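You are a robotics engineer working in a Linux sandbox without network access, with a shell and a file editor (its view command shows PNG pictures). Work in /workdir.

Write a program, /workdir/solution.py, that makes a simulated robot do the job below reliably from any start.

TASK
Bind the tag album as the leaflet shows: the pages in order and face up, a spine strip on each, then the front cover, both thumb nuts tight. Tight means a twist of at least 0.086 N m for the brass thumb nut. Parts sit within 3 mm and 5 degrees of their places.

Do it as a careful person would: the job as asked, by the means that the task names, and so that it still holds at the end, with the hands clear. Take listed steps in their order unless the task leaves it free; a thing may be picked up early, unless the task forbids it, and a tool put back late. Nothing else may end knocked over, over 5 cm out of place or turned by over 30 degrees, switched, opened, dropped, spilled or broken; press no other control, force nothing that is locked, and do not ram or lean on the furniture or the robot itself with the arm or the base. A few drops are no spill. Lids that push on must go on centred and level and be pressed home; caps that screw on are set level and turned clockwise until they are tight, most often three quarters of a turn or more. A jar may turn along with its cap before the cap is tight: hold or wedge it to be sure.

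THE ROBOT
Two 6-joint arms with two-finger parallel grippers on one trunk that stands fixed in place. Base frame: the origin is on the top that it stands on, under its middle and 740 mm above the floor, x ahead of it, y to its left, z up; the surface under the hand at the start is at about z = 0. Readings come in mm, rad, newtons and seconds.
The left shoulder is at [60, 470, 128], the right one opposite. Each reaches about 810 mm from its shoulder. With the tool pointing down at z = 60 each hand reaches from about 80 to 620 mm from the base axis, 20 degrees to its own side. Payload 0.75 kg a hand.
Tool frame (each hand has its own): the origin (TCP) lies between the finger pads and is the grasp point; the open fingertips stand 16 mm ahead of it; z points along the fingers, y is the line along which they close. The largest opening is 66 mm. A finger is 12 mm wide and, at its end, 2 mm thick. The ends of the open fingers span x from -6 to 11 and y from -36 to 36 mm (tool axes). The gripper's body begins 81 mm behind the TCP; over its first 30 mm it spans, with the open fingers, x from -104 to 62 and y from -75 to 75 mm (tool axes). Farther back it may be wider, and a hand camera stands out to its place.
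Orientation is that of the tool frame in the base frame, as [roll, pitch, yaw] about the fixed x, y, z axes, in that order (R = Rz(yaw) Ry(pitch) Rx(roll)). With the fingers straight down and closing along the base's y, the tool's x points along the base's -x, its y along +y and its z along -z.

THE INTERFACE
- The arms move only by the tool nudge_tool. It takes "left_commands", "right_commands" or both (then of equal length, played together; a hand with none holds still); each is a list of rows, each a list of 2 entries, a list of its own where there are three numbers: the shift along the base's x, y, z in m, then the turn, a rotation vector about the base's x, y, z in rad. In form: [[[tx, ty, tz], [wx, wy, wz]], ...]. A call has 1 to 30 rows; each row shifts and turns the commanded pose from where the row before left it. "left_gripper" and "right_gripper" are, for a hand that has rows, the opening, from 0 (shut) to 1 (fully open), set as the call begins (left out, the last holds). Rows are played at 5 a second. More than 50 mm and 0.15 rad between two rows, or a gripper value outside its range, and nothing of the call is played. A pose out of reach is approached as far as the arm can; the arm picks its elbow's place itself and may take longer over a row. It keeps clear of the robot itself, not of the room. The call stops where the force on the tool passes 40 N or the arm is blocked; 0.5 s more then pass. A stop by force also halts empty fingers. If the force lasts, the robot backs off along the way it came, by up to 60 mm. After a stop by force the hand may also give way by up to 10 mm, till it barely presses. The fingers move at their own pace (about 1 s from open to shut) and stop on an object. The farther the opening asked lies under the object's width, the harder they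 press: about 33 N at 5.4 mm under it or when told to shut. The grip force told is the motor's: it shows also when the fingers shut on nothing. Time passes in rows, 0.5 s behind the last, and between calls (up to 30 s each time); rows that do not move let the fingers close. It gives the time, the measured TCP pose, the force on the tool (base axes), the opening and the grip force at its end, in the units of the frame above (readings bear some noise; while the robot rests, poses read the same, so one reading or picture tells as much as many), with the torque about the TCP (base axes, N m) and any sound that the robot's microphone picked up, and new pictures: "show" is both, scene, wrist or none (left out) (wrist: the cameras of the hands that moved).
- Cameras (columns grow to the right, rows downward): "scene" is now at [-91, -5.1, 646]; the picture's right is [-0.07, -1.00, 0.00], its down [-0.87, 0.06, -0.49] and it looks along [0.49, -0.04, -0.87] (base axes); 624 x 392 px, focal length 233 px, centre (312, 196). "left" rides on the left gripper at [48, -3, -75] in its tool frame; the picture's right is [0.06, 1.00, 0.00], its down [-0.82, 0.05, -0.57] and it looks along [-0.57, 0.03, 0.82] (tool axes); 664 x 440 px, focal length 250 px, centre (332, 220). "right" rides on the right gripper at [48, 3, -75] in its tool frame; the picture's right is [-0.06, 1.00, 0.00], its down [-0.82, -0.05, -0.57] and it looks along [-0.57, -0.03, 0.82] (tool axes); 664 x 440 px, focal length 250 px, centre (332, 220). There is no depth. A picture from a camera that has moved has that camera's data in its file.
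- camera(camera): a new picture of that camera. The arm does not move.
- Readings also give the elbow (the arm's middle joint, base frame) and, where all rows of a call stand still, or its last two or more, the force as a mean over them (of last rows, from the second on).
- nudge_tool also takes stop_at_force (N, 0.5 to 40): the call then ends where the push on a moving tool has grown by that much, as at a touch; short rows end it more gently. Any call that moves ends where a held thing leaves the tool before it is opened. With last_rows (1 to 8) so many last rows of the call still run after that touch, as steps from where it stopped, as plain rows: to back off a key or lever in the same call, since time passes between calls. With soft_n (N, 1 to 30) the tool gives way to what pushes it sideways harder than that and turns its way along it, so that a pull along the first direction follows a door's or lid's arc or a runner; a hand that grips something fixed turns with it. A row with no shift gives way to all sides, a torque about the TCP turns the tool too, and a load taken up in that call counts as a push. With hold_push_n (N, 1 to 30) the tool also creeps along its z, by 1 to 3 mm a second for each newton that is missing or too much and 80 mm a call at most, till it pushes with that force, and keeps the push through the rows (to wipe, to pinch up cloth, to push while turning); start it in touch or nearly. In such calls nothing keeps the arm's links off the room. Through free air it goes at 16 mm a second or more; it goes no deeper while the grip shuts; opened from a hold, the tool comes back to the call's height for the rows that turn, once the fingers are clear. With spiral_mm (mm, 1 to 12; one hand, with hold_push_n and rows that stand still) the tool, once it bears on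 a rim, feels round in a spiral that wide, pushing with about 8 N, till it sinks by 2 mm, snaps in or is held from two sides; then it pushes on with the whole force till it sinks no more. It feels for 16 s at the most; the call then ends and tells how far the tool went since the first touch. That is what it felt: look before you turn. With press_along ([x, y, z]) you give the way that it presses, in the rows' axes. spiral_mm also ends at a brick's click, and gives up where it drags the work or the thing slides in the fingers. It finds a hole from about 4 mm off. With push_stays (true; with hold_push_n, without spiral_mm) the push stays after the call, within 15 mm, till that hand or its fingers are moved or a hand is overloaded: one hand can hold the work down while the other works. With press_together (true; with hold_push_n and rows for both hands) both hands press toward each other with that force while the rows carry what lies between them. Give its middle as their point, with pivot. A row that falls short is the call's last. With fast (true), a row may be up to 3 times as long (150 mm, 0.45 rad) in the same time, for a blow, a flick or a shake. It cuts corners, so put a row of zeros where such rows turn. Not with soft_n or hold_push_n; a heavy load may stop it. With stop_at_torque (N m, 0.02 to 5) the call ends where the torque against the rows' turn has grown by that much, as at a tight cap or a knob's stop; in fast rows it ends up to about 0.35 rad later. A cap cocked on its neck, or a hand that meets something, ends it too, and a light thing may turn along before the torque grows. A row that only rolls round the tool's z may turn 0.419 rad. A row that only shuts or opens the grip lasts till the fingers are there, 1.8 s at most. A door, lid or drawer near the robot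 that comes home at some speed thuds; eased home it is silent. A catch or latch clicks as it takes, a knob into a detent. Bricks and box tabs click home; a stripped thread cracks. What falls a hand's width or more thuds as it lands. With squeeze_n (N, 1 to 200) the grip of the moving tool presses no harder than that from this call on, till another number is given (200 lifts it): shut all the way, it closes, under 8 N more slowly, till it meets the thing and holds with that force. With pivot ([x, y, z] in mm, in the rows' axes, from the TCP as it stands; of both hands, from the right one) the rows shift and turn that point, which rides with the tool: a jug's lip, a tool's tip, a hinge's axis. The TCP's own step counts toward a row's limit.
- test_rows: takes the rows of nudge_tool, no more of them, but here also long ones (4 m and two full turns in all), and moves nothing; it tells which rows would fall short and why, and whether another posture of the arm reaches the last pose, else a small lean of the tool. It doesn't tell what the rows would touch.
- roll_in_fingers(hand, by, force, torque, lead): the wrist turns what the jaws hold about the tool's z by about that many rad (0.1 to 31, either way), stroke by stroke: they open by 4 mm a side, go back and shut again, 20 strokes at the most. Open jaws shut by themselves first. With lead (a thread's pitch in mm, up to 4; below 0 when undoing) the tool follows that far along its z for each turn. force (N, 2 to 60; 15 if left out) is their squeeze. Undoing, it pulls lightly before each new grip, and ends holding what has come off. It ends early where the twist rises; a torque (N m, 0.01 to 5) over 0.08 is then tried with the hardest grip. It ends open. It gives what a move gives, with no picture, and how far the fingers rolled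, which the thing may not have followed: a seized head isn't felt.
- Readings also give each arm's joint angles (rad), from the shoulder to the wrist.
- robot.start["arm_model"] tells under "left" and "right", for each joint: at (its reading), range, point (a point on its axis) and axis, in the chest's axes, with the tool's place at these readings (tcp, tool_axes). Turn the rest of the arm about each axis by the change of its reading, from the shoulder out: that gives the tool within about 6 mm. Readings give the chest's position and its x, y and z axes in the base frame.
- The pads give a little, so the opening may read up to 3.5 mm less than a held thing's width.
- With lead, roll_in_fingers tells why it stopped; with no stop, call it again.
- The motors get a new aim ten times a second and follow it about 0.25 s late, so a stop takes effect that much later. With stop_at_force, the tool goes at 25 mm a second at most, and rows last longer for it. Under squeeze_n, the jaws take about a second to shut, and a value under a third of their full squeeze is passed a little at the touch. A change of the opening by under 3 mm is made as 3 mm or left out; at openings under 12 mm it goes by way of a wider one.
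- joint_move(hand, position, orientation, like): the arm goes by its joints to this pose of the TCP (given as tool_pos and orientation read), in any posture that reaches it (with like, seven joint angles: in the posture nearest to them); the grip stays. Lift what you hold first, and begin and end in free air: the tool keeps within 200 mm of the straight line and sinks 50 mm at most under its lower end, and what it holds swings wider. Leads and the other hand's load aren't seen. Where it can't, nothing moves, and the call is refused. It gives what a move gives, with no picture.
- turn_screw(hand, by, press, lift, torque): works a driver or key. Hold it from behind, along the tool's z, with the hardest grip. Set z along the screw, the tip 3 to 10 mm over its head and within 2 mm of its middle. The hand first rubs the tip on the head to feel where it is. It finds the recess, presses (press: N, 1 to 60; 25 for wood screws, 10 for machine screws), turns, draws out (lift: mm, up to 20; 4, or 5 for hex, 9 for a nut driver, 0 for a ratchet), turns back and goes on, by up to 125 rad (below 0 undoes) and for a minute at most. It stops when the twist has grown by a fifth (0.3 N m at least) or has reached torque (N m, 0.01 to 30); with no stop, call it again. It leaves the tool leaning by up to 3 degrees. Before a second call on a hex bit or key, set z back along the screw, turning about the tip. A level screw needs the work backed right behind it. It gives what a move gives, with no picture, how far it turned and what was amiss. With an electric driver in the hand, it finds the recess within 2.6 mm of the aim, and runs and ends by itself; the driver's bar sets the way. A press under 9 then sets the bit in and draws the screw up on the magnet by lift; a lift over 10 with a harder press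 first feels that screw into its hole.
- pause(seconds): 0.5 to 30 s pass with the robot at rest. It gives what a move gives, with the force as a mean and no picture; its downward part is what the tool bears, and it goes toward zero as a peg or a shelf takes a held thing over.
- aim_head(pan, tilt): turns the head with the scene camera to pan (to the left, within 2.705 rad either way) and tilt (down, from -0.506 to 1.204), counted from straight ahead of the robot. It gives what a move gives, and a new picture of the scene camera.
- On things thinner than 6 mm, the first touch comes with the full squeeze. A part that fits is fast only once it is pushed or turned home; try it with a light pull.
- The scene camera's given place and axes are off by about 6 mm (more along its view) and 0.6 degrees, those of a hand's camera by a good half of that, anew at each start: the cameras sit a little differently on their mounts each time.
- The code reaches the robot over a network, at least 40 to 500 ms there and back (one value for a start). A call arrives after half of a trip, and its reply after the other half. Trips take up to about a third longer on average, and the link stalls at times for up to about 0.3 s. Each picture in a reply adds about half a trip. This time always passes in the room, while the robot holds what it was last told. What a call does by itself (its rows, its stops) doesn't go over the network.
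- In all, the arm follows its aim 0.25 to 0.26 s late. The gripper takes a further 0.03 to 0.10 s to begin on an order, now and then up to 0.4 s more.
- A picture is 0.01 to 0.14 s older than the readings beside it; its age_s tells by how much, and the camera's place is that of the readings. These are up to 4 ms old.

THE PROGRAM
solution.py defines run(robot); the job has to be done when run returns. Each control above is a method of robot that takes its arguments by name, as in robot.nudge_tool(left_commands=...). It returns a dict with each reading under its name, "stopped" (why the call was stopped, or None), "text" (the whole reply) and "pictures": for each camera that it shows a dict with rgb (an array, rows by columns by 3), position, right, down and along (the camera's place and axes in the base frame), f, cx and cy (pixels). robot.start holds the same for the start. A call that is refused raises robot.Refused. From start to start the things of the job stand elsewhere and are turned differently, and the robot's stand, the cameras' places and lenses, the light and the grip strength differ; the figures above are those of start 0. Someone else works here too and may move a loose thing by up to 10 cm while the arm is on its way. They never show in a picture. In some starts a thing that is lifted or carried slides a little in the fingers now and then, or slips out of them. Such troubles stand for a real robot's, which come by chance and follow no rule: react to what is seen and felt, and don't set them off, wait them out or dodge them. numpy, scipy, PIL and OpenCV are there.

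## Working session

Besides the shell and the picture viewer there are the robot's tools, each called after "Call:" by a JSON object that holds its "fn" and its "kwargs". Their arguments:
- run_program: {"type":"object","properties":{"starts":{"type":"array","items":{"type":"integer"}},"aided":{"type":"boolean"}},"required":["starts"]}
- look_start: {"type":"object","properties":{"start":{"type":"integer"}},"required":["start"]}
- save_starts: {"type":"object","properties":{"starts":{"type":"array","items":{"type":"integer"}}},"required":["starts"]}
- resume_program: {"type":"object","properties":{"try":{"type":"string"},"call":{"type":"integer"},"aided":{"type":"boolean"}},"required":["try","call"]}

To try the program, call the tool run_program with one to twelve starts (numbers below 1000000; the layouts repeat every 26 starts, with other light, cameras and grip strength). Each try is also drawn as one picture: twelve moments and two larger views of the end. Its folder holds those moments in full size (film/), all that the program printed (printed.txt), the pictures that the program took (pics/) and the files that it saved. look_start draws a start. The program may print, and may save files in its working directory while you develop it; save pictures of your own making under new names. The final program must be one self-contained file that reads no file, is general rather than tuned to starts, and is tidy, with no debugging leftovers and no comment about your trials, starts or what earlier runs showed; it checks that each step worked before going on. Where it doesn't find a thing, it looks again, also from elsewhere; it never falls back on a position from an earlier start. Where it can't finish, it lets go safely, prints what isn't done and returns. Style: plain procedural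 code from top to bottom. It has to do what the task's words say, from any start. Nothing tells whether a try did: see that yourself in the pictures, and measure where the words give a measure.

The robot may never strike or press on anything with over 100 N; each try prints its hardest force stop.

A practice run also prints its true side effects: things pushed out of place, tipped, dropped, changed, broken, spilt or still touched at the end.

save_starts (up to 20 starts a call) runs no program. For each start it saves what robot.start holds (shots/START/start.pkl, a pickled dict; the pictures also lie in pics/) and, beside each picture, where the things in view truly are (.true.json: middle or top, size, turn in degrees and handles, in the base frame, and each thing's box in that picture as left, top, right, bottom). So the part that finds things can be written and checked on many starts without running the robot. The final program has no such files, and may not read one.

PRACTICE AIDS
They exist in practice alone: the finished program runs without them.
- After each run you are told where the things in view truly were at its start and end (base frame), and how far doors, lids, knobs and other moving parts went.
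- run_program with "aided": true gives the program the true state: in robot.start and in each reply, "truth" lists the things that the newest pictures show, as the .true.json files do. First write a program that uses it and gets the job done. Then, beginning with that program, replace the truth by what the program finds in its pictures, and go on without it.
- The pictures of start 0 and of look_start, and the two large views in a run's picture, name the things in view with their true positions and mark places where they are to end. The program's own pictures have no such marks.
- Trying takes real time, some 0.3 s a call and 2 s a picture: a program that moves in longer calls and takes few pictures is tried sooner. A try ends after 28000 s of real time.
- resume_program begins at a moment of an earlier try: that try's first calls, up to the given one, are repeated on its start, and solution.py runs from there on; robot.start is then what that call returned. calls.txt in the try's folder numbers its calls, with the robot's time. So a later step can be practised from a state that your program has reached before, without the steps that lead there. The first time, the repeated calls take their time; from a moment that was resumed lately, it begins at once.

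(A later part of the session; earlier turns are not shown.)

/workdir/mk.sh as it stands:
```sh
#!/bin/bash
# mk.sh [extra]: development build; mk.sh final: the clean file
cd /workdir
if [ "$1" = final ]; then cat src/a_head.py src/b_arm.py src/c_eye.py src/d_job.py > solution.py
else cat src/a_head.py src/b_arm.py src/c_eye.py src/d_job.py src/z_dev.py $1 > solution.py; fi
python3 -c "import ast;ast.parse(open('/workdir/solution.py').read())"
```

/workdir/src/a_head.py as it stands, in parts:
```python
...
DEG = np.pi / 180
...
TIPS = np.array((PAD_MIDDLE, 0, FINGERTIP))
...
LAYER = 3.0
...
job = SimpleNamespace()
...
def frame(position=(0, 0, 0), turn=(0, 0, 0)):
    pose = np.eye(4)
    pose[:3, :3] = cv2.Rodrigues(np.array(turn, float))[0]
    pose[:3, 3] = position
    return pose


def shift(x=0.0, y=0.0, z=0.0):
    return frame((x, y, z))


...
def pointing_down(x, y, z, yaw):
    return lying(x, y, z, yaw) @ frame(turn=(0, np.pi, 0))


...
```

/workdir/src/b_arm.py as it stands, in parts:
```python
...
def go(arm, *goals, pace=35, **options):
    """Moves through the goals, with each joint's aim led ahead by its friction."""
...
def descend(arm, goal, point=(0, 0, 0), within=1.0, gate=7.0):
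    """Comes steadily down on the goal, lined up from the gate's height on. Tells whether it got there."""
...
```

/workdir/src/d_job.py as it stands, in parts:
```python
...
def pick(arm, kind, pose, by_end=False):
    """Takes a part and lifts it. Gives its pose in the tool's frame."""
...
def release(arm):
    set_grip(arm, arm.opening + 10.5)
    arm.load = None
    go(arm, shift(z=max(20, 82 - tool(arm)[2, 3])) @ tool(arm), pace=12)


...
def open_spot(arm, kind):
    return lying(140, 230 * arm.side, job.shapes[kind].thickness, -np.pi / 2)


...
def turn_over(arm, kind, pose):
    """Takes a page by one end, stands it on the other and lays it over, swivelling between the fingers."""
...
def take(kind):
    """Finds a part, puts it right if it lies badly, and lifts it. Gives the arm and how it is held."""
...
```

```bash
cd /workdir; sed -n 1,360p src/d_job.py
```

```text
# ---------------------------------------------------------------- finding things

def hide(view, shape, pose, height=0.0):
    """Takes the patch that a thing covers out of a picture."""
    corners = np.vstack([shape.points + (0, 0, height), shape.points - (0, 0, shape.thickness)])
    outline = cv2.convexHull(np.int32(np.round(project(view, carry(pose, corners)))))
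    cv2.fillConvexPoly(view.clear, outline, 0)
    cv2.polylines(view.clear, [outline], True, 0, 3)


def best(fits):
    return max(fits, key=lambda found: found[1])


def measure(view, kind, rough, tilt=3):
    """The exact pose of a plate that lies about here, and how well it fits the picture."""
    shape, fits, wide = job.shapes[kind], [], (14, 9, 6, 4, 3, 2, 2)
    guesses = [rough] if kind == "strip" else [rough, rough @ spin(np.pi)]
    for guess in guesses:
        fits += [fit_shape(view, shape, guess, (8, 8, 10, tilt, tilt, 8), wide)]
        fits += [fit_shape(view, shape, guess @ shift(x), (8, 8, 2, 1, 1, 8), (6, 4, 3, 2, 2)) for x in (-6, 0, 6)]
    pose, share = best(fits)
    if kind == "back":  # only its posts tell which way round it lies, and that it is not the cover
        fits = [(pose, share, fit_posts(view, pose, 4)[1]) for pose, share in fits]
        pose, share, posts = max(fits, key=lambda found: found[1] * min(1, found[2].mean()))
        share *= posts.mean() > 0.9 or (posts.max() > 0.6 and is_plain(view, pose))
    elif share < 0.85:  # it may have fallen, and lie at another height or lean on something
        sight = rough[:3, 3] - view.pose[:3, 3]
        leans = [(up, 0, pitch) for up in (-12, 0, 12) for pitch in (-14, 0, 14)]
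        leans += [(0, roll, 0) for roll in (-45, -25, 25, 45) if kind != "strip"]
        fits = [fit_shape(view, shape, frame(sight * up / sight[2]) @ guess @ frame(turn=(roll * DEG, pitch * DEG, 0)),
                          (8, 8, 10, 3 + abs(roll) / 3, 8, 8), wide) for guess in guesses for up, roll, pitch in leans]
        if best(fits)[1] > share + 0.07:
            pose, share = best(fits)
    return pose, share * has_colour(view, shape, pose)


def measure_nut(view, rough, spread=(3, 3, 8, 3, 3, 8)):
    return best(fit_shape(view, job.shapes["nut"], rough @ spin(turn * DEG), spread, (3, 2, 2, 2))
                for turn in (-10, 0, 10))


def recognise(view, kind, near, reach, tilt=3):
    """The pose of a part of this kind within reach of a place, or None."""
    if kind == "nut":
        roughs = sorted(locate_bores(view, near, reach), key=lambda rough: apart(rough, near))
    else:
        roughs = locate(view, job.shapes[kind], near[:2, 3], (reach, reach), near[2, 3], 2)
    for rough in roughs:
        pose, share = measure_nut(view, rough) if kind == "nut" else measure(view, kind, rough, tilt)
        if share > 0.68 and kind == "nut":
            tops = NUT_HEIGHT + np.array([0, BOARD_TOP, BACK_TOP + COVER_TOP])
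            top = tops[np.abs(pose[2, 3] - tops).argmin()]
            if abs(pose[2, 3] - top) < 4:
                pose = measure_nut(view, lying(*pose[:2, 3], top, yaw_of(pose)), (3, 3, 0.1, 1, 1, 8))[0]
        if share > 0.68:
            return pose
    return None


def grasp(arm, kind):
    """The tool's pose on a part, in the part's frame, with the camera towards the arm's shoulder."""
    tips = {"back": -6.0, "nut": -11.0}.get(kind, -LAYER - 1.7)
    return pointing_down(0, 0, tips + FINGERTIP, 0 if arm.side > 0 else np.pi) @ shift(x=-PAD_MIDDLE)


def handy(arm, kind, pose):
    """Of the poses that are alike for a part's outline, the one that suits the wrist best."""
    count = max(2, job.shapes[kind].symmetry)
    poses = [pose @ spin(2 * np.pi * k / count) for k in range(count)]
    if kind == "back":
        return max(poses, key=lambda each: (each @ grasp(arm, kind))[:2, 0] @ (1, 2 * arm.side))
    return min(poses, key=lambda each: abs(wrap(yaw_of(each) + np.pi / 2)))


def travel(arm, goal, **options):
    """Goes to a pose by way of a height that clears the posts."""
    here = tool(arm)
    stops = []
    if apart(goal, here) > 35:
        stops += [shift(z=82 - here[2, 3]) @ here] if here[2, 3] < 72 else []
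        stops += [shift(z=82 - goal[2, 3]) @ goal] if goal[2, 3] < 72 else []
    go(arm, *stops, goal, **options)


def parking(arm):
    return pointing_down(290, 470 * arm.side, 170, -arm.side * np.pi / 2)


def park(*arms):
    for arm in arms:
        if length(gap(parking(arm), tool(arm))[:3]) > 30:
            travel(arm, parking(arm))


def other(arm):
    return job.arms[arm is job.arms[0]]


def arm_for(place):
    """The arm on that side of the table, with the other one out of its way."""
    arm = job.arms[0 if place[1, 3] > 0 else 1]
    park(other(arm))
    return arm


def viewpoint(arm, kind, pose, off=(0, 0, 0)):
    """The tool's pose for a look at a part, kept off the trunk and drawn into the arm's reach."""
    above = max(55, 95 - pose[2, 3] - grasp(arm, kind)[2, 3])
    pose = shift(max(0, 115 - pose[0, 3])) @ levelled(pose)
    pose = pose @ grasp(arm, kind) @ shift(job.shapes[kind].size[0] / 6.5, 0, -above) @ frame(off)
    inwards = np.array((260, 300 * arm.side)) - pose[:2, 3]
    poses = [shift(*(inwards * share)) @ pose for share in np.arange(0, 0.6, 0.04)]
    return next((each for each in poses if joints_for(arm, shift(z=8) @ each) is not None), pose)


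def look_from(arm, pose):
    travel(arm, pose, **{arm.name + "_gripper": 1.0})
    if arm.opening < FULL_OPENING - 1:
        set_grip(arm, FULL_OPENING)
    return hand_view(arm)


def survey(kind, top):
    """Places where the head's camera sees something like this part."""
    park(*job.arms)
    view = scene_view()
    if job.album is not None and kind not in ["back"] + ORDER[:job.bound:2]:
        hide(view, job.shapes["back"], job.album, 30)
    places = locate(view, job.shapes[kind], (260, 0), (180, 540), top, 3)
    return [lying(min(place[0, 3], 400), place[1, 3], top, -np.pi / 2) for place in places]


def sweep(kind, top):
    """Places all over the table, to be looked at with the hands' cameras."""
    spots = (170, 40), (170, 170), (200, 300), (270, 430), (360, 430), (340, 300), (340, 170), (340, 40)
    return [lying(x, y * side, top, -np.pi / 2) for side in (-1, 1) for x, y in spots]


def inspect(arm, kind, place):
    """Looks for a part round a place, and once more from straight above it if it lies elsewhere."""
    for _ in range(3):
        above = viewpoint(arm, kind, handy(arm, kind, place))
        if joints_for(arm, above) is None:
            return None
        view = look_from(arm, above)
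        for post in job.screwed:
            hide(view, job.shapes["nut"], nut_place(post))
        pose = recognise(view, kind, place, 130)
        if pose is None:
            return None
        turned = abs(wrap(yaw_of(handy(arm, kind, pose)) - yaw_of(handy(arm, kind, place))))
        if apart(pose, place) < 16 and (turned < 15 * DEG or kind == "nut"):
            break
        place = pose
    return pose


def find(kind, top=None):
    """A part of this kind, its top at about this height, and the arm to take it with."""
    for places in (lambda kind, top: job.places.get(kind, []), survey, sweep):
        for place in places(kind, top or job.shapes[kind].top):
            arm = arm_for(place)
            pose = inspect(arm, kind, place)
            if pose is not None:
                job.places[kind] = [pose]
                return arm, pose
    raise Trouble(f"the {kind} is not to be seen")


# ---------------------------------------------------------------- calibration

def check_camera(arm):
    """Over the bare table: learns its colour, and from the fingers where the camera truly sits."""
    view = look_from(arm, pointing_down(170, 70 * arm.side, 140, -arm.side * np.pi / 2))
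    arm.table_tone = bare_table_tone(view)
    view.tone -= arm.table_tone
    view.rgb = np.minimum(view.rgb, 110)
    view.clear[3:-3, 3:-3] = 1
    pose, share = fit(view, tool(arm), lambda eye: finger_edges(arm.opening), "black", (3, 3, 3, 0.15, 0.15, 0.15),
                      (20, 14, 10, 7, 5, 3, 2, 2))
    if share > 0.5:
        arm.mount = inverse(pose) @ view.pose


def fit_offsets():
    """Finds the joints' offsets that make all sightings of the back agree and show it flat on the table."""
    def errors(offsets):
        result = [offsets / (4 * DEG)]
        for group in job.sightings:
            poses = [chain(arm, q + offsets.reshape(2, 6)[(arm.side < 0) * 1])[0] @ seen for arm, q, seen in group]
            flat = np.array([(*pose[:2, 3] / 0.4, yaw_of(inverse(poses[0]) @ pose) / (0.25 * DEG)) for pose in poses])
            result += [(flat - flat.mean(axis=0)).ravel()]
            result += [(*pose[2, :2] / (0.4 * DEG), (pose[2, 3] - BACK_TOP) / 0.6) for pose in poses]
            result += [(pose - chain(arm, q)[0] @ seen)[:2, 3] / 40 for pose, (arm, q, seen) in zip(poses, group)]
        return np.concatenate(result)

    start = np.concatenate([arm.offsets for arm in job.arms])
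    offsets = least_squares(errors, start, loss="soft_l1", x_scale=0.01).x
    for arm, part in zip(job.arms, offsets.reshape(2, 6)):
        arm.offsets = part


def calibrate(arm, place, group):
    """Looks at the back from several sides. Gives its pose, or None if it isn't there or was moved meanwhile."""
    looks = 0
    for off in ((15, 0, -60), (0, 45, -30), (0, -45, -30), (25, 0, -110), (0, 0, 0)):
        above = viewpoint(arm, "back", handy(arm, "back", place), off)
        pose = recognise(look_from(arm, above), "back", place, 130 if looks == 0 else 25, tilt=6)
        if pose is None:
            if looks == 0:
                return None
            continue
        seen = inverse(tool(arm)) @ pose
        if not group:
            job.sightings.append(group)
        group.append((arm, arm.q, seen))
        fit_offsets()
        place, looks = levelled(tool(arm) @ seen), looks + 1
    agree = all(apart(chain(each, q + each.offsets)[0] @ seen, place) < 7 for each, q, seen in group)
    return place if looks > 2 and agree else None


# ---------------------------------------------------------------- taking and letting go

def grips(arm, kind):
    return abs(arm.opening - job.shapes[kind].size[1] + 1) < 4


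def holding(arm):
    return arm.load is not None and grips(arm, arm.load.kind)


def is_awkward(arm, kind, pose):
    """Tells whether a part lies too near the trunk or too far out for the upright hand."""
    goal = handy(arm, kind, pose) @ grasp(arm, kind)
    return length(carry(goal, GRIPPER_ENDS)[:, :2]).min() < TRUNK_RADIUS or joints_for(arm, shift(z=70) @ goal) is None


def pick(arm, kind, pose, by_end=False):
    """Takes a part and lifts it. Gives its pose in the tool's frame."""
    long, width = job.shapes[kind].size
    pose = levelled(pose) if tilt_of(pose) < 3 * DEG else pose
    goal = handy(arm, kind, pose) @ grasp(arm, kind)
    if by_end or is_awkward(arm, kind, pose):  # with the hand leaning towards the shoulder
        goal = goal @ frame(TIPS + (max(0, long / 2 - 20), 0, 0), (0, -20 * DEG, 0)) @ frame(-TIPS)
    go(arm, shift(z=24) @ goal, pace=15, **{arm.name + "_gripper": min(1.0, (width + 15) / FULL_OPENING)})
    if not descend(arm, goal, within=0.5 if kind == "nut" else 1.2) and tilt_of(pose) > 0:
        set_grip(arm, width + 2.5)  # beside a part that lies aslant, the lower finger meets the table early
        descend(arm, goal, within=1.2, gate=0)
    held = inverse(tool(arm)) @ pose
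    arm.load = SimpleNamespace(kind=kind, source=goal)
    tips = carry(inverse(held), TIPS)[2]  # they stay above the part if a finger stands on something beside it
    set_grip(arm, 0 if tips < 2 else width + 10, squeeze=18)
    if not holding(arm):
        job.hemmed_in = pose if tips > -2 else None
        raise Trouble(f"the {kind} is not between the fingers")
    go(arm, shift(z=max(35, 82 - goal[2, 3])) @ goal, pace=15)
    if not holding(arm):
        raise Trouble(f"the {kind} is not in the hand")
    turn = yaw_of(held)  # the jaws have centred the part and turned it along them
    return shift(y=-held[1, 3]) @ spin(np.round(turn / np.pi) * np.pi - turn) @ held


def look_in_hand(arm, kind, held):
    """Measures how a part sits in the fingers. Gives that and the picture, with the part hidden."""
    shape = job.shapes[kind]
    view = hand_view(arm)
    if kind == "nut":
        rough = (locate_bores(view, tool(arm) @ held, 8) + [tool(arm) @ held])[0]
        pose, share = measure_nut(view, rough, (3, 1, 1, 3, 5, 8))
    else:
        pose, share = fit_shape(view, shape, tool(arm) @ held, (4, 1, 3, 3, 5, 2), (12, 8, 5, 3, 2, 2))
    if share < 0.4 or not holding(arm):
        raise Trouble(f"the {kind} is not seen in the hand")
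    hide(view, shape, pose)
    return inverse(tool(arm)) @ pose, view


def release(arm):
    set_grip(arm, arm.opening + 10.5)
    arm.load = None
    go(arm, shift(z=max(20, 82 - tool(arm)[2, 3])) @ tool(arm), pace=12)


def draw_clear(arm, kind, pose, view):
    """Hooks a fingertip into a hole of a part that lies close beside something, and draws it to the barer side."""
    half, clutter = job.shapes[kind].size[1] / 2, []
    hide(view, job.shapes["back"], job.album, LAYER * job.bound)
    for side in (-1, 1):
        pixels = project(view, carry(pose, plane((0, side * (half + 9)), (20, 5), 0, 1)))
        clutter.append(np.mean(np.abs(sample(view.tone, pixels)) @ (1, 1, 0, 0.3) - sample(view.clear, pixels)))
    away = np.sign(clutter[0] - clutter[1]) * levelled(pose)[:3, 1]
    hole = pose[:3, 3] if kind == "nut" else max(holes_of(kind, pose), key=lambda each: each[1] * arm.side)
    upright = pointing_down(*(hole - 3 * away), yaw_of(handy(arm, kind, pose)) + np.pi * (arm.side < 0))
    hooked = upright @ frame(turn=(0, -40 * DEG, 0)) @ frame(-TIP_CORNER)
    go(arm, shift(z=40) @ hooked, pace=15, **{arm.name + "_gripper": 0.0})
    descend(arm, shift(z=1) @ hooked, TIP_CORNER, within=0.8, gate=12)
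    pressing = dict(hold_push_n=6, press_along=[0, 0, -1])
    play(arm, [arm.aim] * 5, **pressing)
    for offset, pace, options in ((17 * away, 2, pressing), (17 * away, 2, pressing), ((0, 0, 80), 10, {})):
        play(arm, [q + arm.aim - arm.q for q in plan(arm, [frame(offset) @ tool(arm)], pace)], **options)
    swing(arm, tool(arm), arm.q)


def open_spot(arm, kind):
    return lying(140, 230 * arm.side, job.shapes[kind].thickness, -np.pi / 2)


def lay_aside(arm, kind, pose):
    """Takes a part and lays it on the open table, the right way round."""
    goal = open_spot(arm, kind) @ inverse(pick(arm, kind, pose))
    job.places[kind].insert(0, open_spot(arm, kind))
    travel(arm, shift(z=25) @ goal)
    descend(arm, goal, within=3, gate=0)
    release(arm)


def turn_over(arm, kind, pose):
    """Takes a page by one end, stands it on the other and lays it over, swivelling between the fingers."""
    def swung(angle, lean, radius):
        over_foot = frame(turn=(0, angle * DEG, 0)) @ shift(x=radius) @ frame(turn=(0, (lean - angle) * DEG, 0))
        return foot @ over_foot @ frame(-TIPS)

    foot = open_spot(arm, kind) @ shift(-65 * arm.side, 0, -LAYER) @ pointing_down(0, 0, 0, np.pi * (arm.side < 0))
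    pick(arm, kind, pose, by_end=True)
    job.places[kind].insert(0, open_spot(arm, kind))
    go(arm, swung(100, -20, 100), swung(82, 62, 135), pace=15)
    descend(arm, swung(82, 62, 95), TIPS, within=3, gate=0)
    radius = carry(tool(arm), TIPS)[2]
    go(arm, *[swung(angle, (180 - angle) * 0.7, radius) for angle in (100, 120, 140, 160, 177)], pace=6)
    release(arm)


def take(kind):
    """Finds a part, puts it right if it lies badly, and lifts it. Gives the arm and how it is held."""
    arm, pose = find(kind)
    view, is_page = hand_view(arm), job.shapes[kind].symmetry == 1
    hemmed_in, job.hemmed_in = job.hemmed_in, None
    if hemmed_in is not None and apart(hemmed_in, pose) < 15:
        draw_clear(arm, kind, pose, view)
    elif is_page and is_face_down(view, pose):
        turn_over(arm, kind, pose)
    elif is_awkward(arm, kind, pose) or (is_page and np.sin(yaw_of(pose)) > 0):
        lay_aside(arm, kind, pose if is_page else handy(arm, kind, pose))
    else:
        return arm, pick(arm, kind, handy(arm, kind, pose))
    raise Trouble(f"the {kind} had to be laid better")


def clear_hands():
    """Sets what a hand still holds down where it was taken, lets go and parks both arms."""
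    for arm in job.arms:
        if holding(arm):
            travel(arm, shift(z=25) @ arm.load.source)
            descend(arm, arm.load.source, within=2, gate=0)
        if arm.upright is None and tool(arm)[2, 3] < 90:
            release(arm)
```

```bash
cd /workdir; sed -n 360,720p src/d_job.py; cat src/z_dev.py
```

```text
            release(arm)
        arm.load = None
    park(*[arm for arm in job.arms if arm.upright is None])
    for arm in job.arms:
        if arm.upright is not None:
            stop_holding(arm)


# ---------------------------------------------------------------- the album's place

def work_spot():
    return lying(155, 0, BACK_TOP, -np.pi / 2)


def seat(kind, level):
    """Where a plate lies when it is bound, in the album's frame."""
    return shift(0, POSTS[0, 1] if kind == "strip" else 0, LAYER * (level + 1))


def holes_of(kind, pose):
    """Where the two holes in the top face of a plate are."""
    return carry(pose @ inverse(seat(kind, -1)), np.c_[POSTS, (0, 0)])


def fetch_album(arm, pose):
    """Carries the album's back, with whatever is on it, to where both arms reach it."""
    held = pick(arm, "back", pose)
    for turn in (0, 5, 10):  # the wrist may be at the end of its roll
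        goal = work_spot() @ spin(-arm.side * turn * DEG) @ inverse(held)
        if joints_for(arm, goal @ spin(-arm.side * 2 * DEG)) is not None:
            break
    halfway = shift(210 - goal[0, 3], -goal[1, 3], 82 - goal[2, 3]) @ goal
    go(arm, halfway, shift(z=25) @ goal)
    descend(arm, goal, within=3, gate=0)
    release(arm)
    return goal @ held


def set_up_album():
    """Calibrates both arms and sets the album's back down between them."""
    for arm in job.arms:
        swing(arm, tool(arm), arm.q)
        park(arm)
    for arm in job.arms:
        if not arm.table_tone.any():
            check_camera(arm)
            park(arm)
    job.sightings = []
    arm, pose = find("back")
    pose = calibrate(arm, pose, [])
    if pose is None:
        raise Trouble("the album's back is not to be seen")
    pose, group = fetch_album(arm, pose), []
    for each in (arm, other(arm)):
        park(other(each))
        pose = calibrate(each, pose, group)
        if pose is None:
            raise Trouble("the album's back is not to be seen")
    job.album = pose


def posts_seen(seen):
    return seen.min() > 0.45 and seen.max() > 0.7


def look_at_album(arm):
    """Brings the album's pose up to date. Gives the picture and the pose in it, or None if it is not there."""
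    park(other(arm))
    view = look_from(arm, viewpoint(arm, "cover", job.album @ shift(0, 8, 20)))
    if job.bound < len(ORDER):
        album, seen = fit_posts(view, job.album, 12, twist=4)
        found = posts_seen(seen)
    else:
        cover = seat("cover", job.bound - 1)
        pose, share = fit_shape(view, job.shapes["cover"], job.album @ cover, (6, 6, 1, 1, 1, 4), (14, 9, 6, 4, 3, 2))
        album, found = pose @ inverse(cover), share > 0.55
    if not found:
        return None
    job.album = lying(*album[:2, 3], BACK_TOP, yaw_of(album))
    return view, album


def regain_album():
    """Looks for the album if it is not where it was, and brings it back if it has been moved."""
    if look_at_album(arm_for(job.album)) is None:
        level = (job.bound - 1) // 2 * 2
        kind = ORDER[level] if level >= 0 else "back"
        job.places[kind] = [job.album @ seat(kind, max(level, -1))]
        try:
            arm, pose = find(kind, job.places[kind][0][2, 3])
        except Trouble:
            return
        job.album = lying(*pose[:2, 3], BACK_TOP, yaw_of(pose))
    off = gap(work_spot(), job.album)
    if length(off[:2]) > 18 or abs(off[5]) > 12 * DEG:
        job.album = fetch_album(arm_for(job.album), job.album)
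        regain_album()


# ---------------------------------------------------------------- pages, strips and cover

def bind(kind, level):
    """Takes a plate, brings its holes down over the posts and lets it go just above the stack."""
    def over(bottom, aside=(0, 0)):
        return job.album @ shift(*aside, bottom - LAYER * level) @ seat(kind, level) @ inverse(held)

    arm, held = take(kind)
    job.places[kind].insert(0, job.album @ seat(kind, level))
    aside = (-18 * arm.side, -15) if kind == "strip" else (-10 * arm.side, -22)
    travel(arm, over(POST_HEIGHT + 26, aside))
    for _ in range(4):
        descend(arm, over(POST_HEIGHT + 12, aside), within=1.5, gate=3)
        held, view = look_in_hand(arm, kind, held)
        album, seen = fit_posts(view, job.album, 5)
        if not posts_seen(seen):
            raise Trouble("the posts are not where they were")
        job.album = album
        middle = holes_of(kind, held @ shift(z=-LAYER)).mean(axis=0)
        go(arm, over(POST_HEIGHT + 14), pace=8)
        descend(arm, over(POST_HEIGHT - 4.5), middle, within=0.5, gate=10)
        held, view = look_in_hand(arm, kind, held)
        if holes_of(kind, inverse(job.album) @ tool(arm) @ held)[:, 2].max() < POST_HEIGHT + 1:
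            break
        go(arm, shift(z=20) @ tool(arm), over(POST_HEIGHT + 22, aside), pace=8)
    else:
        raise Trouble(f"the {kind} does not go onto the posts")
    tips = (inverse(held) @ shift(z=FINGERTIP))[2, 3] + LAYER
    descend(arm, over(LAYER * level - tips + (1.2 if kind == "strip" else 0)), middle, within=2, gate=0)
    release(arm)


def nearest_arm():
    return min(job.arms, key=lambda arm: apart(tool(arm), job.album))


def is_bound(kind, level):
    """Tells whether a plate lies in its place. One that hangs on the posts is pressed down first."""
    arm, shape = nearest_arm(), job.shapes[kind]
    for _ in range(3):
        sight = look_at_album(arm)
        if sight is None:
            return False
        place = sight[1] @ seat(kind, level)
        pose, share = best(fit_shape(sight[0], shape, place @ shift(z=z), (1, 1, 4, 4, 2, 1), (8, 5, 3, 2, 2))
                           for z in (0, 7, 14))
        off = gap(inverse(place) @ pose, np.eye(4))
        if share < 0.7 or length(off[:2]) > 3.5 or abs(off[5]) > 3 * DEG or not has_colour(sight[0], shape, pose):
            return False
        hangs = holes_of(kind, inverse(sight[1]) @ pose)[:, 2].max() - LAYER * (level + 1)
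        if hangs < 2.2:
            job.bound = level + 1
            job.places[kind] = job.places[kind][-1:]
            return True
        spine = job.album @ shift(*POSTS.mean(axis=0), LAYER * (level + 1)) @ grasp(arm, kind)
        go(arm, shift(z=hangs + 22) @ spine, pace=15, **{arm.name + "_gripper": 0.0})
        descend(arm, spine, within=2, gate=0)
        go(arm, shift(z=82 - spine[2, 3]) @ spine, pace=15)
    return False


# ---------------------------------------------------------------- thumb nuts

def nut_place(post):
    """Where the nut on a post is after the turns that it has had."""
    foot = POST_HEIGHT - NUT_SINKS - min(job.screwed.get(post, 0), NUT_TRAVEL)
    return levelled(job.album) @ shift(*POSTS[post], foot + NUT_HEIGHT)


def see_nut(view, near):
    """The pose of the nut that stands about here, or None."""
    for rough in sorted(locate_bores(view, near, 15), key=lambda rough: apart(rough, near)):
        pose, share = measure_nut(view, rough, (3, 3, 0.1, 0.5, 0.5, 8))
        if share > 0.5:
            return levelled(pose)
    return None


def set_nut(post):
    """Takes a thumb nut and stands it on the end of a post."""
    def over(height, aside=0):
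        foot = job.album @ pointing_down(POSTS[post, 0] + aside, POSTS[post, 1], height, np.pi * (arm.side < 0))
        return foot @ frame(-carry(held, (0, 0, -NUT_HEIGHT)))

    arm, held = take("nut")
    job.places["nut"].insert(0, job.album @ shift(*POSTS[post], COVER_TOP + NUT_HEIGHT))
    travel(arm, over(POST_HEIGHT + 26, 25 * arm.side))
    for _ in range(6):
        descend(arm, over(POST_HEIGHT + 10, 25 * arm.side), within=1.5, gate=3)
        held, view = look_in_hand(arm, "nut", held)
        album, seen = fit_posts(view, job.album, 5, bare=[post])
        if seen.max() < 0.5:
            raise Trouble("the post is not where it was")
        job.album = album
        go(arm, over(POST_HEIGHT + 14), pace=8)
        arm.load.source = over(POST_HEIGHT - NUT_SINKS)  # once the thread has caught, the album hangs on the nut
        descend(arm, arm.load.source, carry(held, (0, 0, -NUT_HEIGHT)), within=0.5, gate=10)
        sunk = over(POST_HEIGHT)[2, 3] - tool(arm)[2, 3]
        if sunk > NUT_SINKS / 2:
            return release(arm)
        job.album = shift(z=min(-sunk, 2.5)) @ job.album  # the nut stood on the post's end and has felt its height
        go(arm, shift(z=16) @ tool(arm), over(POST_HEIGHT + 20, 25 * arm.side), pace=8)
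    raise Trouble("the nut does not go onto its post")


def nut_is_set(post):
    sight = look_at_album(nearest_arm())
    nut = None if sight is None else see_nut(sight[0], nut_place(post))
    if nut is None or apart(nut, nut_place(post)) > 3.5:
        return False
    job.screwed[post] = 0.0
    job.places["nut"] = job.places["nut"][-1:]
    return True


def holding_pose(arm, back, up, aside=0.0):
    """The hand, leaning towards its shoulder, with its fingers at or off the sides of its own end of the album."""
    tips = job.album @ shift(-(48 + back) * arm.side, aside, 8 + up)
    leaning = frame(turn=(0, -55 * DEG * arm.side, 0)) @ pointing_down(0, 0, 0, np.pi * (arm.side < 0))
    return tips @ leaning @ frame(-TIPS)


def see_album_end(arm):
    """How far to the side the album truly is, by the edge of its red page."""
    view = hand_view(arm)
    across = np.arange(-48, 48.1, 0.5)
    face = np.stack(np.meshgrid(-60 * arm.side, across, np.arange(2, 22, 0.5), indexing="ij"), axis=-1)[0]
    red = sample(likeness(view, "red"), project(view, carry(job.album, face))).max(axis=1) > 0.5
    if not 40 < red.sum() / 2 < 68:
        raise Trouble("the album's end is not where it was")
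    return np.median(across[red])


def hold_album(arm):
    """Grips one end of the album, so that it does not turn with a nut."""
    park(*job.arms)
    set_grip(arm, FULL_OPENING)
    arm.upright = arm.q
    swing(arm, holding_pose(arm, 70, 70), np.array([1.1, -0.2, 2.6, -1.2, -0.45, 0.9]))
    go(arm, holding_pose(arm, 60, 35), pace=15)
    go(arm, holding_pose(arm, 45, 0), pace=8)
    aside = see_album_end(arm)
    go(arm, holding_pose(arm, 25, 0, aside), holding_pose(arm, 0, 0, aside), pace=8)
    relax(arm)
    set_grip(arm, 0, squeeze=25)
    if not grips(arm, "back"):
        raise Trouble("the album is not between the fingers")


def stop_holding(arm):
    if tool(arm)[2, 3] < 80:
        set_grip(arm, FULL_OPENING)
        off_the_end = frame(job.album[:3, :3] @ (-35 * arm.side, 0, 8)) @ tool(arm)
        go(arm, off_the_end, holding_pose(arm, 70, 70), pace=10)
    swing(arm, parking(arm), arm.upright)
    arm.upright = None


def grip_nut(arm, post, nut, most):
    """Centres the fingers on a nut, across two of its teeth and at most at this yaw, and shuts them."""
    point = np.array((PAD_MIDDLE, 0, 8))
    for _ in range(4):
        nut = see_nut(hand_view(arm), lying(*nut[:2, 3], nut_place(post)[2, 3], yaw_of(nut)))
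        if nut is None:
            raise Trouble("the nut is not to be seen on its post")
        yaw = most - (most - yaw_of(nut)) % (30 * DEG)
        goal = pointing_down(*nut[:2, 3], nut[2, 3] - 9.8 + FINGERTIP, yaw) @ shift(x=-PAD_MIDDLE)
        if tool(arm)[2, 3] > goal[2, 3] + 10:
            go(arm, shift(z=tool(arm)[2, 3] - goal[2, 3]) @ goal)
            descend(arm, goal, point, within=1.5, gate=16)
            continue
        start = tool(arm)
        for _ in range(5):
            miss = miss_at(arm, goal, point)
            if length(miss[:2]) < 1.4 and abs(miss[2]) < 1.4 and abs(miss[5]) < 4 * DEG:
                break
            step_down(arm, miss, point, -0.7 * miss[2] * (abs(miss[2]) > 1), 1.0)
        if apart(start, tool(arm)) < 4:
            break
    relax(arm)
    set_grip(arm, 0)
    if not grips(arm, "nut"):
        raise Trouble("the nut is not between the fingers")
    return nut


def tighten(post):
    """Screws a nut down, stroke by stroke, while the other hand holds the album."""
    arm, holder = job.arms[post], job.arms[1 - post]
    hold_album(holder)
    first = (62.5 + 27.5 * arm.side) * DEG  # between this yaw and 125 degrees less the hands clear each other
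    nut = nut_place(post)
    travel(arm, pointing_down(*nut[:2, 3], 88, first - 5 * DEG), **{arm.name + "_gripper": 40 / FULL_OPENING})
    stops = 0
    for _ in range(30):
        nut = grip_nut(arm, post, nut, first)
        before = yaw_of(tool(arm))
        aims = circling(arm, nut[:3, 3], wrap(first - 125 * DEG - before - np.pi))
        stopped = play(arm, aims + aims[-1:], stop_at_torque=TIGHT)
        job.screwed[post] += PITCH * wrap(before - yaw_of(tool(arm))) / (2 * np.pi)
        set_grip(arm, 38)
        if stopped:
            stops += job.screwed[post] > NUT_TRAVEL
            if stops == 3:
                job.tight.add(post)
                return clear_hands()
        move(arm, circling(arm, nut[:3, 3], wrap(first - 5 * DEG - yaw_of(tool(arm)) - np.pi)))
    raise Trouble("the nut does not get tight")


def nut_is_tight(post):
    sight = look_at_album(job.arms[post])
    nut = None if sight is None else see_nut(sight[0], nut_place(post))
    return post in job.tight and nut is not None and apart(nut, nut_place(post)) < 3.5


# ---------------------------------------------------------------- the job

def see_through(step, check, *details):
    """Does a step until its check passes, clearing up after each mishap. Tells whether it passed."""
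    for attempt in range(12):
        try:
            if attempt > 0:
                clear_hands()
                if job.album is not None:
                    regain_album()
                if check(*details):
                    return True
            step(*details)
            if check(*details):
                return True
        except (Trouble, job.robot.Refused) as trouble:
            print(f"trying again: {trouble}")
    return False


def setup(robot):
    job.robot, job.shapes = robot, make_shapes()
    job.arms = [make_arm(name, robot.start) for name in ("left", "right")]
    job.places, job.sightings, job.hemmed_in = {}, [], None
    job.album, job.bound, job.screwed, job.tight = None, 0, {}, set()


def run(robot):
    setup(robot)
    note(robot.aim_head(pan=0, tilt=1.0))
    steps = [("setting out the back", set_up_album, lambda: job.album is not None)]
    steps += [(f"binding the {kind} (layer {level + 1})", bind, is_bound, kind, level) for level, kind in enumerate(ORDER)]
    for post, side in ((1, "right"), (0, "left")):
        steps += [(f"setting on the {side} nut", set_nut, nut_is_set, post),
                  (f"tightening the {side} nut", tighten, nut_is_tight, post)]
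    while steps and see_through(*steps[0][1:]):
        steps.pop(0)
    cleared = see_through(clear_hands, lambda: True)
    if steps or not cleared:
        print("Not done: " + ", ".join([step[0] for step in steps] + ["clearing the hands"] * (not cleared)))
    else:
        print("The album is bound and both nuts are tight.")


# ================================================================ development only
import pickle as _pk, traceback as _tb, sys as _sys
np.set_printoptions(precision=2, suppress=True, linewidth=200)
_D = SimpleNamespace(n=0, views=[], states={}, log=open('dev.txt', 'w'), limit=2800)
def _say(*a):
    print('[%d]' % _D.n, *a, file=_D.log, flush=True)
def _pz(p):
    return None if p is None else '(%.1f %.1f %.1f | %.2f %.2f %.2f)' % (*p[:3, 3], *Rotation.from_matrix(p[:3, :3]).as_euler('xyz', degrees=True))
def _fmt(v):
    if isinstance(v, np.ndarray) and v.shape == (4, 4): return _pz(v)
    if isinstance(v, SimpleNamespace): return getattr(v, 'name', 'obj')
    if isinstance(v, (tuple, list)): return '[' + ' '.join(map(_fmt, v[:6])) + ']'
    if isinstance(v, float): return '%.2f' % v
    return 'fn' if callable(v) else str(v)
def _state():
    return _pk.dumps(dict(job={k: v for k, v in vars(job).items() if k not in ('robot', 'shapes', 'reply')}))
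class _Robot:
    def __init__(s, r): s._r = r; s.start = r.start; s.Refused = r.Refused
    def __getattr__(s, k):
        f = getattr(s._r, k)
        def g(*a, **o):
            _D.n += 1
            r = f(*a, **o)
            if k not in ('nudge_tool', 'camera', 'joint_move') or r.get('stopped'): _say(k, {x: y for x, y in o.items() if 'commands' not in x}, r.get('stopped'), r['text'].split('time_s')[0][:400])
            _watch(r)
            if r.get('time_s', 0) > _D.limit: raise RuntimeError('time limit')
            if k == 'nudge_tool' and not r.get('stopped') and not r['text'].startswith('time_s'): _say('NOTE', r['text'].split('time_s')[0][:300])
            for l in r['text'].split('\n'):
                if 'sound' in l or 'heard' in l: _say('SOUND', l)
            return r
        return g
def _wrap(name, show=None):
    f = globals().get(name)
    if f is None: return
    def g(*a, **o):
        if name in ('bind', 'set_nut', 'tighten', 'set_up_album', 'regain_album'): _D.states[_D.n] = _state(); _say('==', name, _fmt(a))
        try: r = f(*a, **o)
        except Trouble as e:
            _say(name, 'TROUBLE', e); raise
        if show: show(r, *a, **o)
        return r
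    globals()[name] = g
def _show_view(v, arm=None):
    v.n = _D.n; v.fits = []
    _D.views.append(dict(n=_D.n, name=arm.name if arm else 'scene', pose=v.pose, f=v.f, centre=v.centre, fits=v.fits, tone=arm and arm.table_tone, opening=arm and arm.opening, tool=arm and tool(arm), q=arm and arm.q))
def _show_fit(r, view, guess, edges, colour, spread, reaches):
    pts = edges(carry(inverse(r[0]), view.pose[:3, 3]))[0]
    px = project(view, carry(r[0], pts))
    view.fits.append(dict(pose=r[0], share=r[1], guess=guess, colour=str(colour), px=px, shown=sample(view.clear, px[None])[0] > .99))
    d = gap(inverse(guess) @ r[0], np.eye(4))
    if _sys._getframe(3).f_code.co_name not in ('measure', 'measure_nut', '<listcomp>'): _say('  fit', colour, '%.2f' % r[1], d[:3], d[3:] / DEG)
_wrap('hand_view', _show_view); _wrap('scene_view', _show_view); _wrap('fit', _show_fit)
_wrap('measure', lambda r, v, k, *a, **o: _say('  measure', k, _fmt(r)))
_wrap('measure_nut', lambda r, *a, **o: _say('  nut', _fmt(r)))
_wrap('fit_offsets', lambda r: _say('  offsets', np.concatenate([a.offsets for a in job.arms]) / DEG))
_wrap('check_camera', lambda r, a: _say('mount', a.name, _pz(a.mount), a.table_tone))
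_wrap('look_in_hand', lambda r, a, k, h: _say('  held', k, _pz(r[0]), 'opening', a.opening, 'grip', job.reply[a.name + '_finger_force']))
_wrap('descend', lambda r, a, g, point=(0, 0, 0), **o: _say('  descend', r, 'z %.1f' % g[2, 3], miss_at(a, g, point)[:3], miss_at(a, g, point)[3:] / DEG, 'F', job.reply[a.name + '_ft_force']))
def _show_posts(r, view, album, *a, **o):
    px = np.vstack([project(view, carry(r[0], post_edges(p, carry(inverse(r[0]), view.pose[:3, 3]))[0])) for p in POSTS])
    view.fits.append(dict(pose=r[0], share=r[1].mean(), guess=album, colour='posts', px=px, shown=np.ones(len(px), bool)))
    d = gap(inverse(album) @ r[0], np.eye(4))
    if r[1].max() > .4: _say('  posts', r[1], d[:3], '%.2f' % (d[5] / DEG))
_wrap('fit_posts', _show_posts)
_wrap('go', lambda r, a, *g, **o: a.upright is not None and _say('  go', miss_at(a, g[-1], TIPS)[:3], miss_at(a, g[-1], TIPS)[3:] / DEG, a.q))
_wrap('see_album_end', lambda r, a: _say('  end aside', r))
_D.steps = []
_wrap('step_down', lambda r, a, miss, point, drop, within: _D.steps.append(dict(n=_D.n, arm=a.name, within=within, drop=drop, z=tool(a)[2, 3], miss=miss, aim=a.aim, q=a.q, sag=a.sag, lean=a.lean)))
_wrap('survey', lambda r, k, top: _say('survey', k, [tuple(int(x) for x in p[:2, 3]) for p in r]))
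_wrap('lay_aside', lambda r, a, k, p: _say('ASIDE', k, _pz(p)))
_wrap('turn_over', lambda r, a, k, p: _say('TURNED', k, _pz(p)))
_wrap('draw_clear', lambda r, a, k, p, v: _say('DRAGGED', k, _pz(p), 'to', _pz(tool(a))))
for _n in ('bind', 'set_nut', 'tighten', 'set_up_album', 'regain_album', 'clear_hands', 'pick', 'find'): _wrap(_n)
for _n in ('is_bound', 'nut_is_set', 'nut_is_tight'): _wrap(_n, lambda r, *a: _say('CHECK', a, r, _pz(job.album)))
_wrap('hold_album', lambda r, a: _say('hold', a.opening, job.reply[a.name + '_ft_force'], miss_at(a, holding_pose(a, 0, 0), (3, 0, 16))[:3]))
_wrap('grip_nut', lambda r, a, post, *x: (_say('  grip %.1f' % (job.screwed[post] / .8 * 6.283), _pz(inverse(tool(a)) @ r), 'z %.1f' % tool(a)[2, 3], a.opening, _pz(r), job.reply[other(a).name + '_ft_force']), _truth('back', 'nut')))
_set_grip = set_grip
def set_grip(arm, opening, squeeze=200):
    if squeeze == 18 and 'truth' in job.reply:
        hand_view(arm)
        t = min((t for t in job.reply['truth'] if 'board' not in t['name']), key=lambda t: length(np.array(t['centre'][:2]) - tool(arm)[:2, 3]))
        _say('   before grip', t['name'], t['centre'], t.get('yaw'), _pz(tool(arm)))
    _set_grip(arm, opening, squeeze)
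    if squeeze == 18: _say('   opening', arm.opening)
_D.seen = {}
def _watch(r):
    for t in r.get('truth', []):
        if 'strip' in t['name'] or 'nut' in t['name']: continue
        old = _D.seen.get(t['name']); _D.seen[t['name']] = t
        if old and length(np.subtract(old['centre'], t['centre'])) > 8 and not any(a.load for a in job.arms) and t['centre'][0] > 190: _say('MOVED', t['name'], old['centre'], old.get('yaw'), t['centre'], t.get('yaw'), t.get('tilt'))
_run = run
def _restore(robot, blob):
    setup(robot); vars(job).update(_pk.loads(blob)['job']); note(robot.start)
    job.places = {k: v if isinstance(v, list) else [v] for k, v in job.places.items()}
    for a in job.arms:
        a.load, a.upright = getattr(a, 'load', None), getattr(a, 'upright', None)
        t = a.table_tone
        if len(t) == 3: a.table_tone = np.array([t[0], t[1], t[0] + t[1], t[2]])
def run(robot):
    try: (globals().get('_experiment') or _run)(_Robot(robot))
    except Exception:
        _say(_tb.format_exc()); print(_tb.format_exc()[-120:])
    finally:
        _D.states[_D.n] = _state()
        _pk.dump(dict(steps=_D.steps, views=_D.views, states=_D.states), open('dev.pkl', 'wb'))

def _mark(label=''):
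    _D.states[_D.n] = _state(); _say('== mark', label)
def _truth(*keys):
    for t in job.reply.get('truth', []):
        if any(k in str(t.get('name')) for k in keys) and abs(t['centre'][1]) < 120: _say('   truth', t['name'][:11], t.get('centre'), t.get('yaw'), t.get('tilt'), t.get('foot_top_z'))

def _short(r, name):
    return ' | '.join(l for l in r['text'].split('\n') if not l.startswith(('left' if name == 'right' else 'right', 'chest', 'head', name + '_elbow', name + '_orient', name + '_tool')))
```

```bash
cd /workdir; cp -r src src_047; python3 - <<'E'
import re
p='src/d_job.py'
s=open(p).read()
old=s[s.index('def turn_over'):s.index('def take(kind)')]
new='''def turn_over(arm, kind, pose):
    """Takes a page by one end, stands it on the other and lays it over, swivelling between the fingers."""
    def swung(angle, lean, radius=107):
        over_foot = frame(turn=(0, angle * DEG, 0)) @ shift(x=radius) @ frame(turn=(0, (lean - angle) * DEG, 0))
        return foot @ over_foot @ frame(-TIPS)

    foot = open_spot(arm, kind) @ shift(-65 * arm.side, 0, -LAYER) @ pointing_down(0, 0, 0, np.pi * (arm.side < 0))
    pick(arm, kind, pose, by_end=True)
    job.places[kind].insert(0, open_spot(arm, kind))
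    go(arm, swung(100, -20, 100), swung(82, 62, 135), pace=15)
    descend(arm, swung(82, 62, 109), TIPS, within=3, gate=0)
    angles = 90, 100, 110, 120, 130, 140, 160, 177
    go(arm, *[swung(angle, min(62, (180 - angle) * 0.7)) for angle in angles], pace=6)
    release(arm)


'''
s=s.replace(old,new)
open(p,'w').write(s)
E
cat src/e8.py; cat src/e6.py; cat mkexp.py; cat sh.py; cat off.py; cat ld.py
```

```text
def _go(robot):
    kind = 'red page'
    def rep(label):
        play(arm, [arm.aim], show='both')
        t = [t for t in job.reply['truth'] if 'red tag' in t['name']]
        _say(label, 'tips', carry(tool(arm), TIPS), 'F', job.reply[arm.name + '_ft_force'], arm.opening, t and (t[0]['centre'], t[0]['yaw'], t[0]['tilt']))
    def swung(angle, lean, radius):
        over_foot = frame(turn=(0, angle * DEG, 0)) @ shift(x=radius) @ frame(turn=(0, (lean - angle) * DEG, 0))
        return foot @ over_foot @ frame(-TIPS)
    arm, pose = find(kind)
    foot = open_spot(arm, kind) @ shift(-65 * arm.side, 0, -LAYER) @ pointing_down(0, 0, 0, np.pi * (arm.side < 0))
    pick(arm, kind, pose, by_end=True); rep('picked')
    go(arm, swung(100, -20, 100), swung(82, 62, 135), pace=15); rep('raised')
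    for r in (122, 116, 112, 108):
        descend(arm, swung(82, 62, r), TIPS, within=3, gate=0); rep(r)
    for angle in (90, 100, 110, 120, 130, 140, 160, 177):
        go(arm, swung(angle, min(62, (180 - angle) * 0.7), 107), pace=6); rep(angle)
    release(arm); rep('end')
def _go(robot):
    level = job.bound
    _say(see_through(bind, is_bound, ORDER[level], level))
import sys,base64,zlib,subprocess,pickle,glob
# mkexp.py RUNKEY CALL file.py : dev build that restores the job's state of that call and runs file's _go(robot)
d=sorted(glob.glob(f'runs/*{sys.argv[1]}*'))[-1];D=pickle.load(open(d+'/dev.pkl','rb'))
n=int(sys.argv[2]);blob=base64.b64encode(zlib.compress(D['states'][n])).decode()
open('/tmp/extra.py','w').write(open(sys.argv[3]).read()+f'''
def _experiment(robot):
    import base64, zlib
    _D.n = {n}
    _restore(robot, zlib.decompress(base64.b64decode("{blob}")))
    _go(robot)
''')
subprocess.run(['./mk.sh','/tmp/extra.py']);print(d)
import sys,pickle,glob,cv2,numpy as np
# sh.py RUN n,n,n [scale] [cols] [crop]: pictures with the fitted models drawn in
from ld import load
D=load(sys.argv[1])
ns=[int(x) for x in sys.argv[2].split(',')];s=float(sys.argv[3]) if len(sys.argv)>3 else 1;cols=int(sys.argv[4]) if len(sys.argv)>4 else 2
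crop=[int(x) for x in sys.argv[5].split(',')] if len(sys.argv)>5 else [0,0,664,440]
ims=[]
for v in D['views']:
    if v['n'] not in ns: continue
    im=cv2.imread(v['file']);im=cv2.copyMakeBorder(im,0,440-im.shape[0],0,664-im.shape[1],0)
    im=cv2.resize(im[crop[1]:crop[3],crop[0]:crop[2]],None,fx=s,fy=s,interpolation=cv2.INTER_CUBIC)
    best={}
    for f in v['fits']:
        if f['share']>=best.get(f['colour'],dict(share=-1))['share']: best[f['colour']]=f
    for f in best.values():
        for p,o in zip(f['px'],f['shown']):
            if o: cv2.circle(im,tuple(np.round(((p-crop[:2]+.5)*s-.5)*8).astype(int).tolist()),5,(255,0,255) if f['colour']=='posts' else (0,255,0),-1,cv2.LINE_AA,3)
    cv2.putText(im,str(v['n'])+' '+' '.join('%s %.2f'%(c,f['share']) for c,f in best.items()),(3,12),0,.45,(255,255,0));ims.append(im)
while len(ims)%cols: ims.append(ims[0]*0)
cv2.imwrite('pics/m.png',np.vstack([np.hstack(ims[i:i+cols]) for i in range(0,len(ims),cols)]))
import pickle,json,glob,sys,os
from PIL import Image
exec(open('src/a_head.py').read()+open('src/b_arm.py').read()+open('src/c_eye.py').read()+open('src/d_job.py').read())
np.set_printoptions(precision=2,suppress=True,linewidth=170)
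SH=job.shapes=make_shapes()
def sview(p):
    axes=np.transpose([p['right'],p['down'],p['along']])
    v=make_view(p,frame(p['position'],Rotation.from_matrix(axes).as_rotvec()),np.zeros(4));v.tone-=bare_table_tone(v);return v
NAMES={'album back with two posts':'back','black spine strip':'strip','album front cover':'cover','brass thumb nut':'nut','teal tag page':'teal page','cream tag page':'cream page','red tag page':'red page','blue tag page':'blue page'}
from ld import load
def t4(t): return t if len(t)==4 else np.array([t[0],t[1],t[0]+t[1],t[2]])
def hview(v,mask=True):
    p=dict(rgb=np.array(Image.open(v['file']).convert('RGB')),f=v['f'],cx=v['centre'][0]+.5,cy=v['centre'][1]+.5)
    arm=SimpleNamespace(name='x',aim=None,table_tone=t4(v['tone']),mount=inverse(v['tool'])@v['pose'],opening=v['opening'])
    global play,tool
    p0,t0=play,tool;play=lambda *a,**o:None;tool=lambda a:v['tool'];job.reply=dict(pictures=dict(x=p))
    try: return hand_view(arm)
    finally: play,tool=p0,t0
def tiles(ims,cols,out='pics/m.png'):
    ims=list(ims)
    while len(ims)%cols: ims.append(ims[0]*0)
    Image.fromarray(np.vstack([np.hstack(ims[i:i+cols]) for i in range(0,len(ims),cols)]).astype(np.uint8)).save(out)
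def crop(view,c,r,s,pts=(),txt=''):
    M=np.array([[s,0,r*s-c[0]*s],[0,s,r*s-c[1]*s]]);im=np.clip(cv2.warpAffine(view.rgb,M,(2*r*s,2*r*s),flags=cv2.INTER_CUBIC),0,255).astype(np.uint8)
    for p in pts: cv2.circle(im,tuple(np.round((M@[*p,1])*8).astype(int).tolist()),8,(0,0,255),-1,cv2.LINE_AA,3)
    cv2.putText(im,txt,(2,11),0,.4,(0,255,0));return im
import pickle,glob,os
def load(key):
    d=sorted(glob.glob(f'runs/*{key}*'))[-1];D=pickle.load(open(d+'/dev.pkl','rb'))
    F=sorted(glob.glob(d+'/pics/*.png'),key=lambda f:int(os.path.basename(f).split('_')[0]))
    for name in('left','right','scene'):
        V=[v for v in D['views'] if v['name']==name];G=[f for f in F if f.endswith(name+'.png')]
        for v,f in zip(V[::-1],G[::-1]): v['file']=f
    return D
```

```bash
cd /workdir; python3 mkexp.py 045_start14 356 src/e6.py
```

```text
runs/045_start14
```

Call:
{"fn": "resume_program", "kwargs": {"try": "runs/045_start14", "call": 356}}

```text
start 14: the program ran to its end; ended at 922 s after 119 calls; force stops 0; side effects: none; picture: runs/048_start14/film.png
truly, at the start (base frame, mm): album back with two posts middle [346.0, -69.0, 23.0], turned 10.0 degrees; black spine strip middle [282.0, -400.0, 16.0], turned -90.0 degrees; teal tag page middle [388.0, 116.0, 17.0], turned -91.0 degrees; black spine strip middle [324.0, -400.0, 16.0], turned -90.0 degrees; cream tag page middle [304.0, 277.0, 17.0], turned -91.0 degrees; black spine strip middle [366.0, -400.0, 16.0], turned -90.0 degrees; red tag page middle [390.0, 276.0, 17.0], turned -91.0 degrees; black spine strip middle [408.0, -400.0, 16.0], turned -90.0 degrees; blue tag page middle [302.0, 117.0, 17.0], turned -91.0 degrees; album front cover middle [388.0, -240.0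, 16.0], turned -90.0 degrees; brass thumb nut middle [290.0, -216.0, 13.0], turned -4.0 degrees; brass thumb nut middle [297.0, -272.0, 13.0], turned -90.0 degrees; album parts board middle [345.0, -320.0, 7.0], turned -90.0 degrees; tag page board middle [346.0, 197.0, 7.0], turned -91.0 degrees; tag album leaflet middle [628.0, -13.0, 133.0], turned -92.0 degrees; napkin middle [300.0, -603.0, 20.0], its own corners [[291.0, -515.0, 1.0], [277.0, -585.0, 6.0], [290.0, -707.0, 1.0], [381.0, -544.0, 1.0]], 24% lying open
truly, at the end (base frame, mm): album back with two posts middle [154.0, 11.0, 23.0], turned -88.0 degrees; black spine strip middle [282.0, -400.0, 16.0], turned -90.0 degrees; teal tag page middle [154.0, 12.0, 12.0], turned -89.0 degrees; cream tag page middle [155.0, 10.0, 18.0], turned -88.0 degrees; red tag page middle [155.0, 10.0, 24.0], turned -88.0 degrees; black spine strip middle [408.0, -400.0, 16.0], turned -90.0 degrees; blue tag page middle [302.0, 117.0, 17.0], turned -91.0 degrees; album front cover middle [388.0, -240.0, 16.0], turned -90.0 degrees; brass thumb nut middle [290.0, -216.0, 13.0], turned -4.0 degrees; brass thumb nut middle [297.0, -272.0, 13.0], turned -90.0 degrees; napkin middle [300.0, -603.0, 20.0], its own corners [[291.0, -515.0, 1.0], [277.0, -585.0, 6.0], [290.0, -707.0, 1.0], [381.0, -544.0, 1.0]], 24% lying open; album parts board middle [345.0, -320.0, 7.0], turned -90.0 degrees; tag page board middle [346.0, 197.0, 7.0], turned -91.0 degrees; red ribbon reel middle [625.0, -500.0, 12.0], turned -90.0 degrees
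trying again: the red page had to be laid better
trying again: the left arm was stopped: stopped in row 5 (left hand): the held thing left the tool; the commanded pose is now the measured one
```

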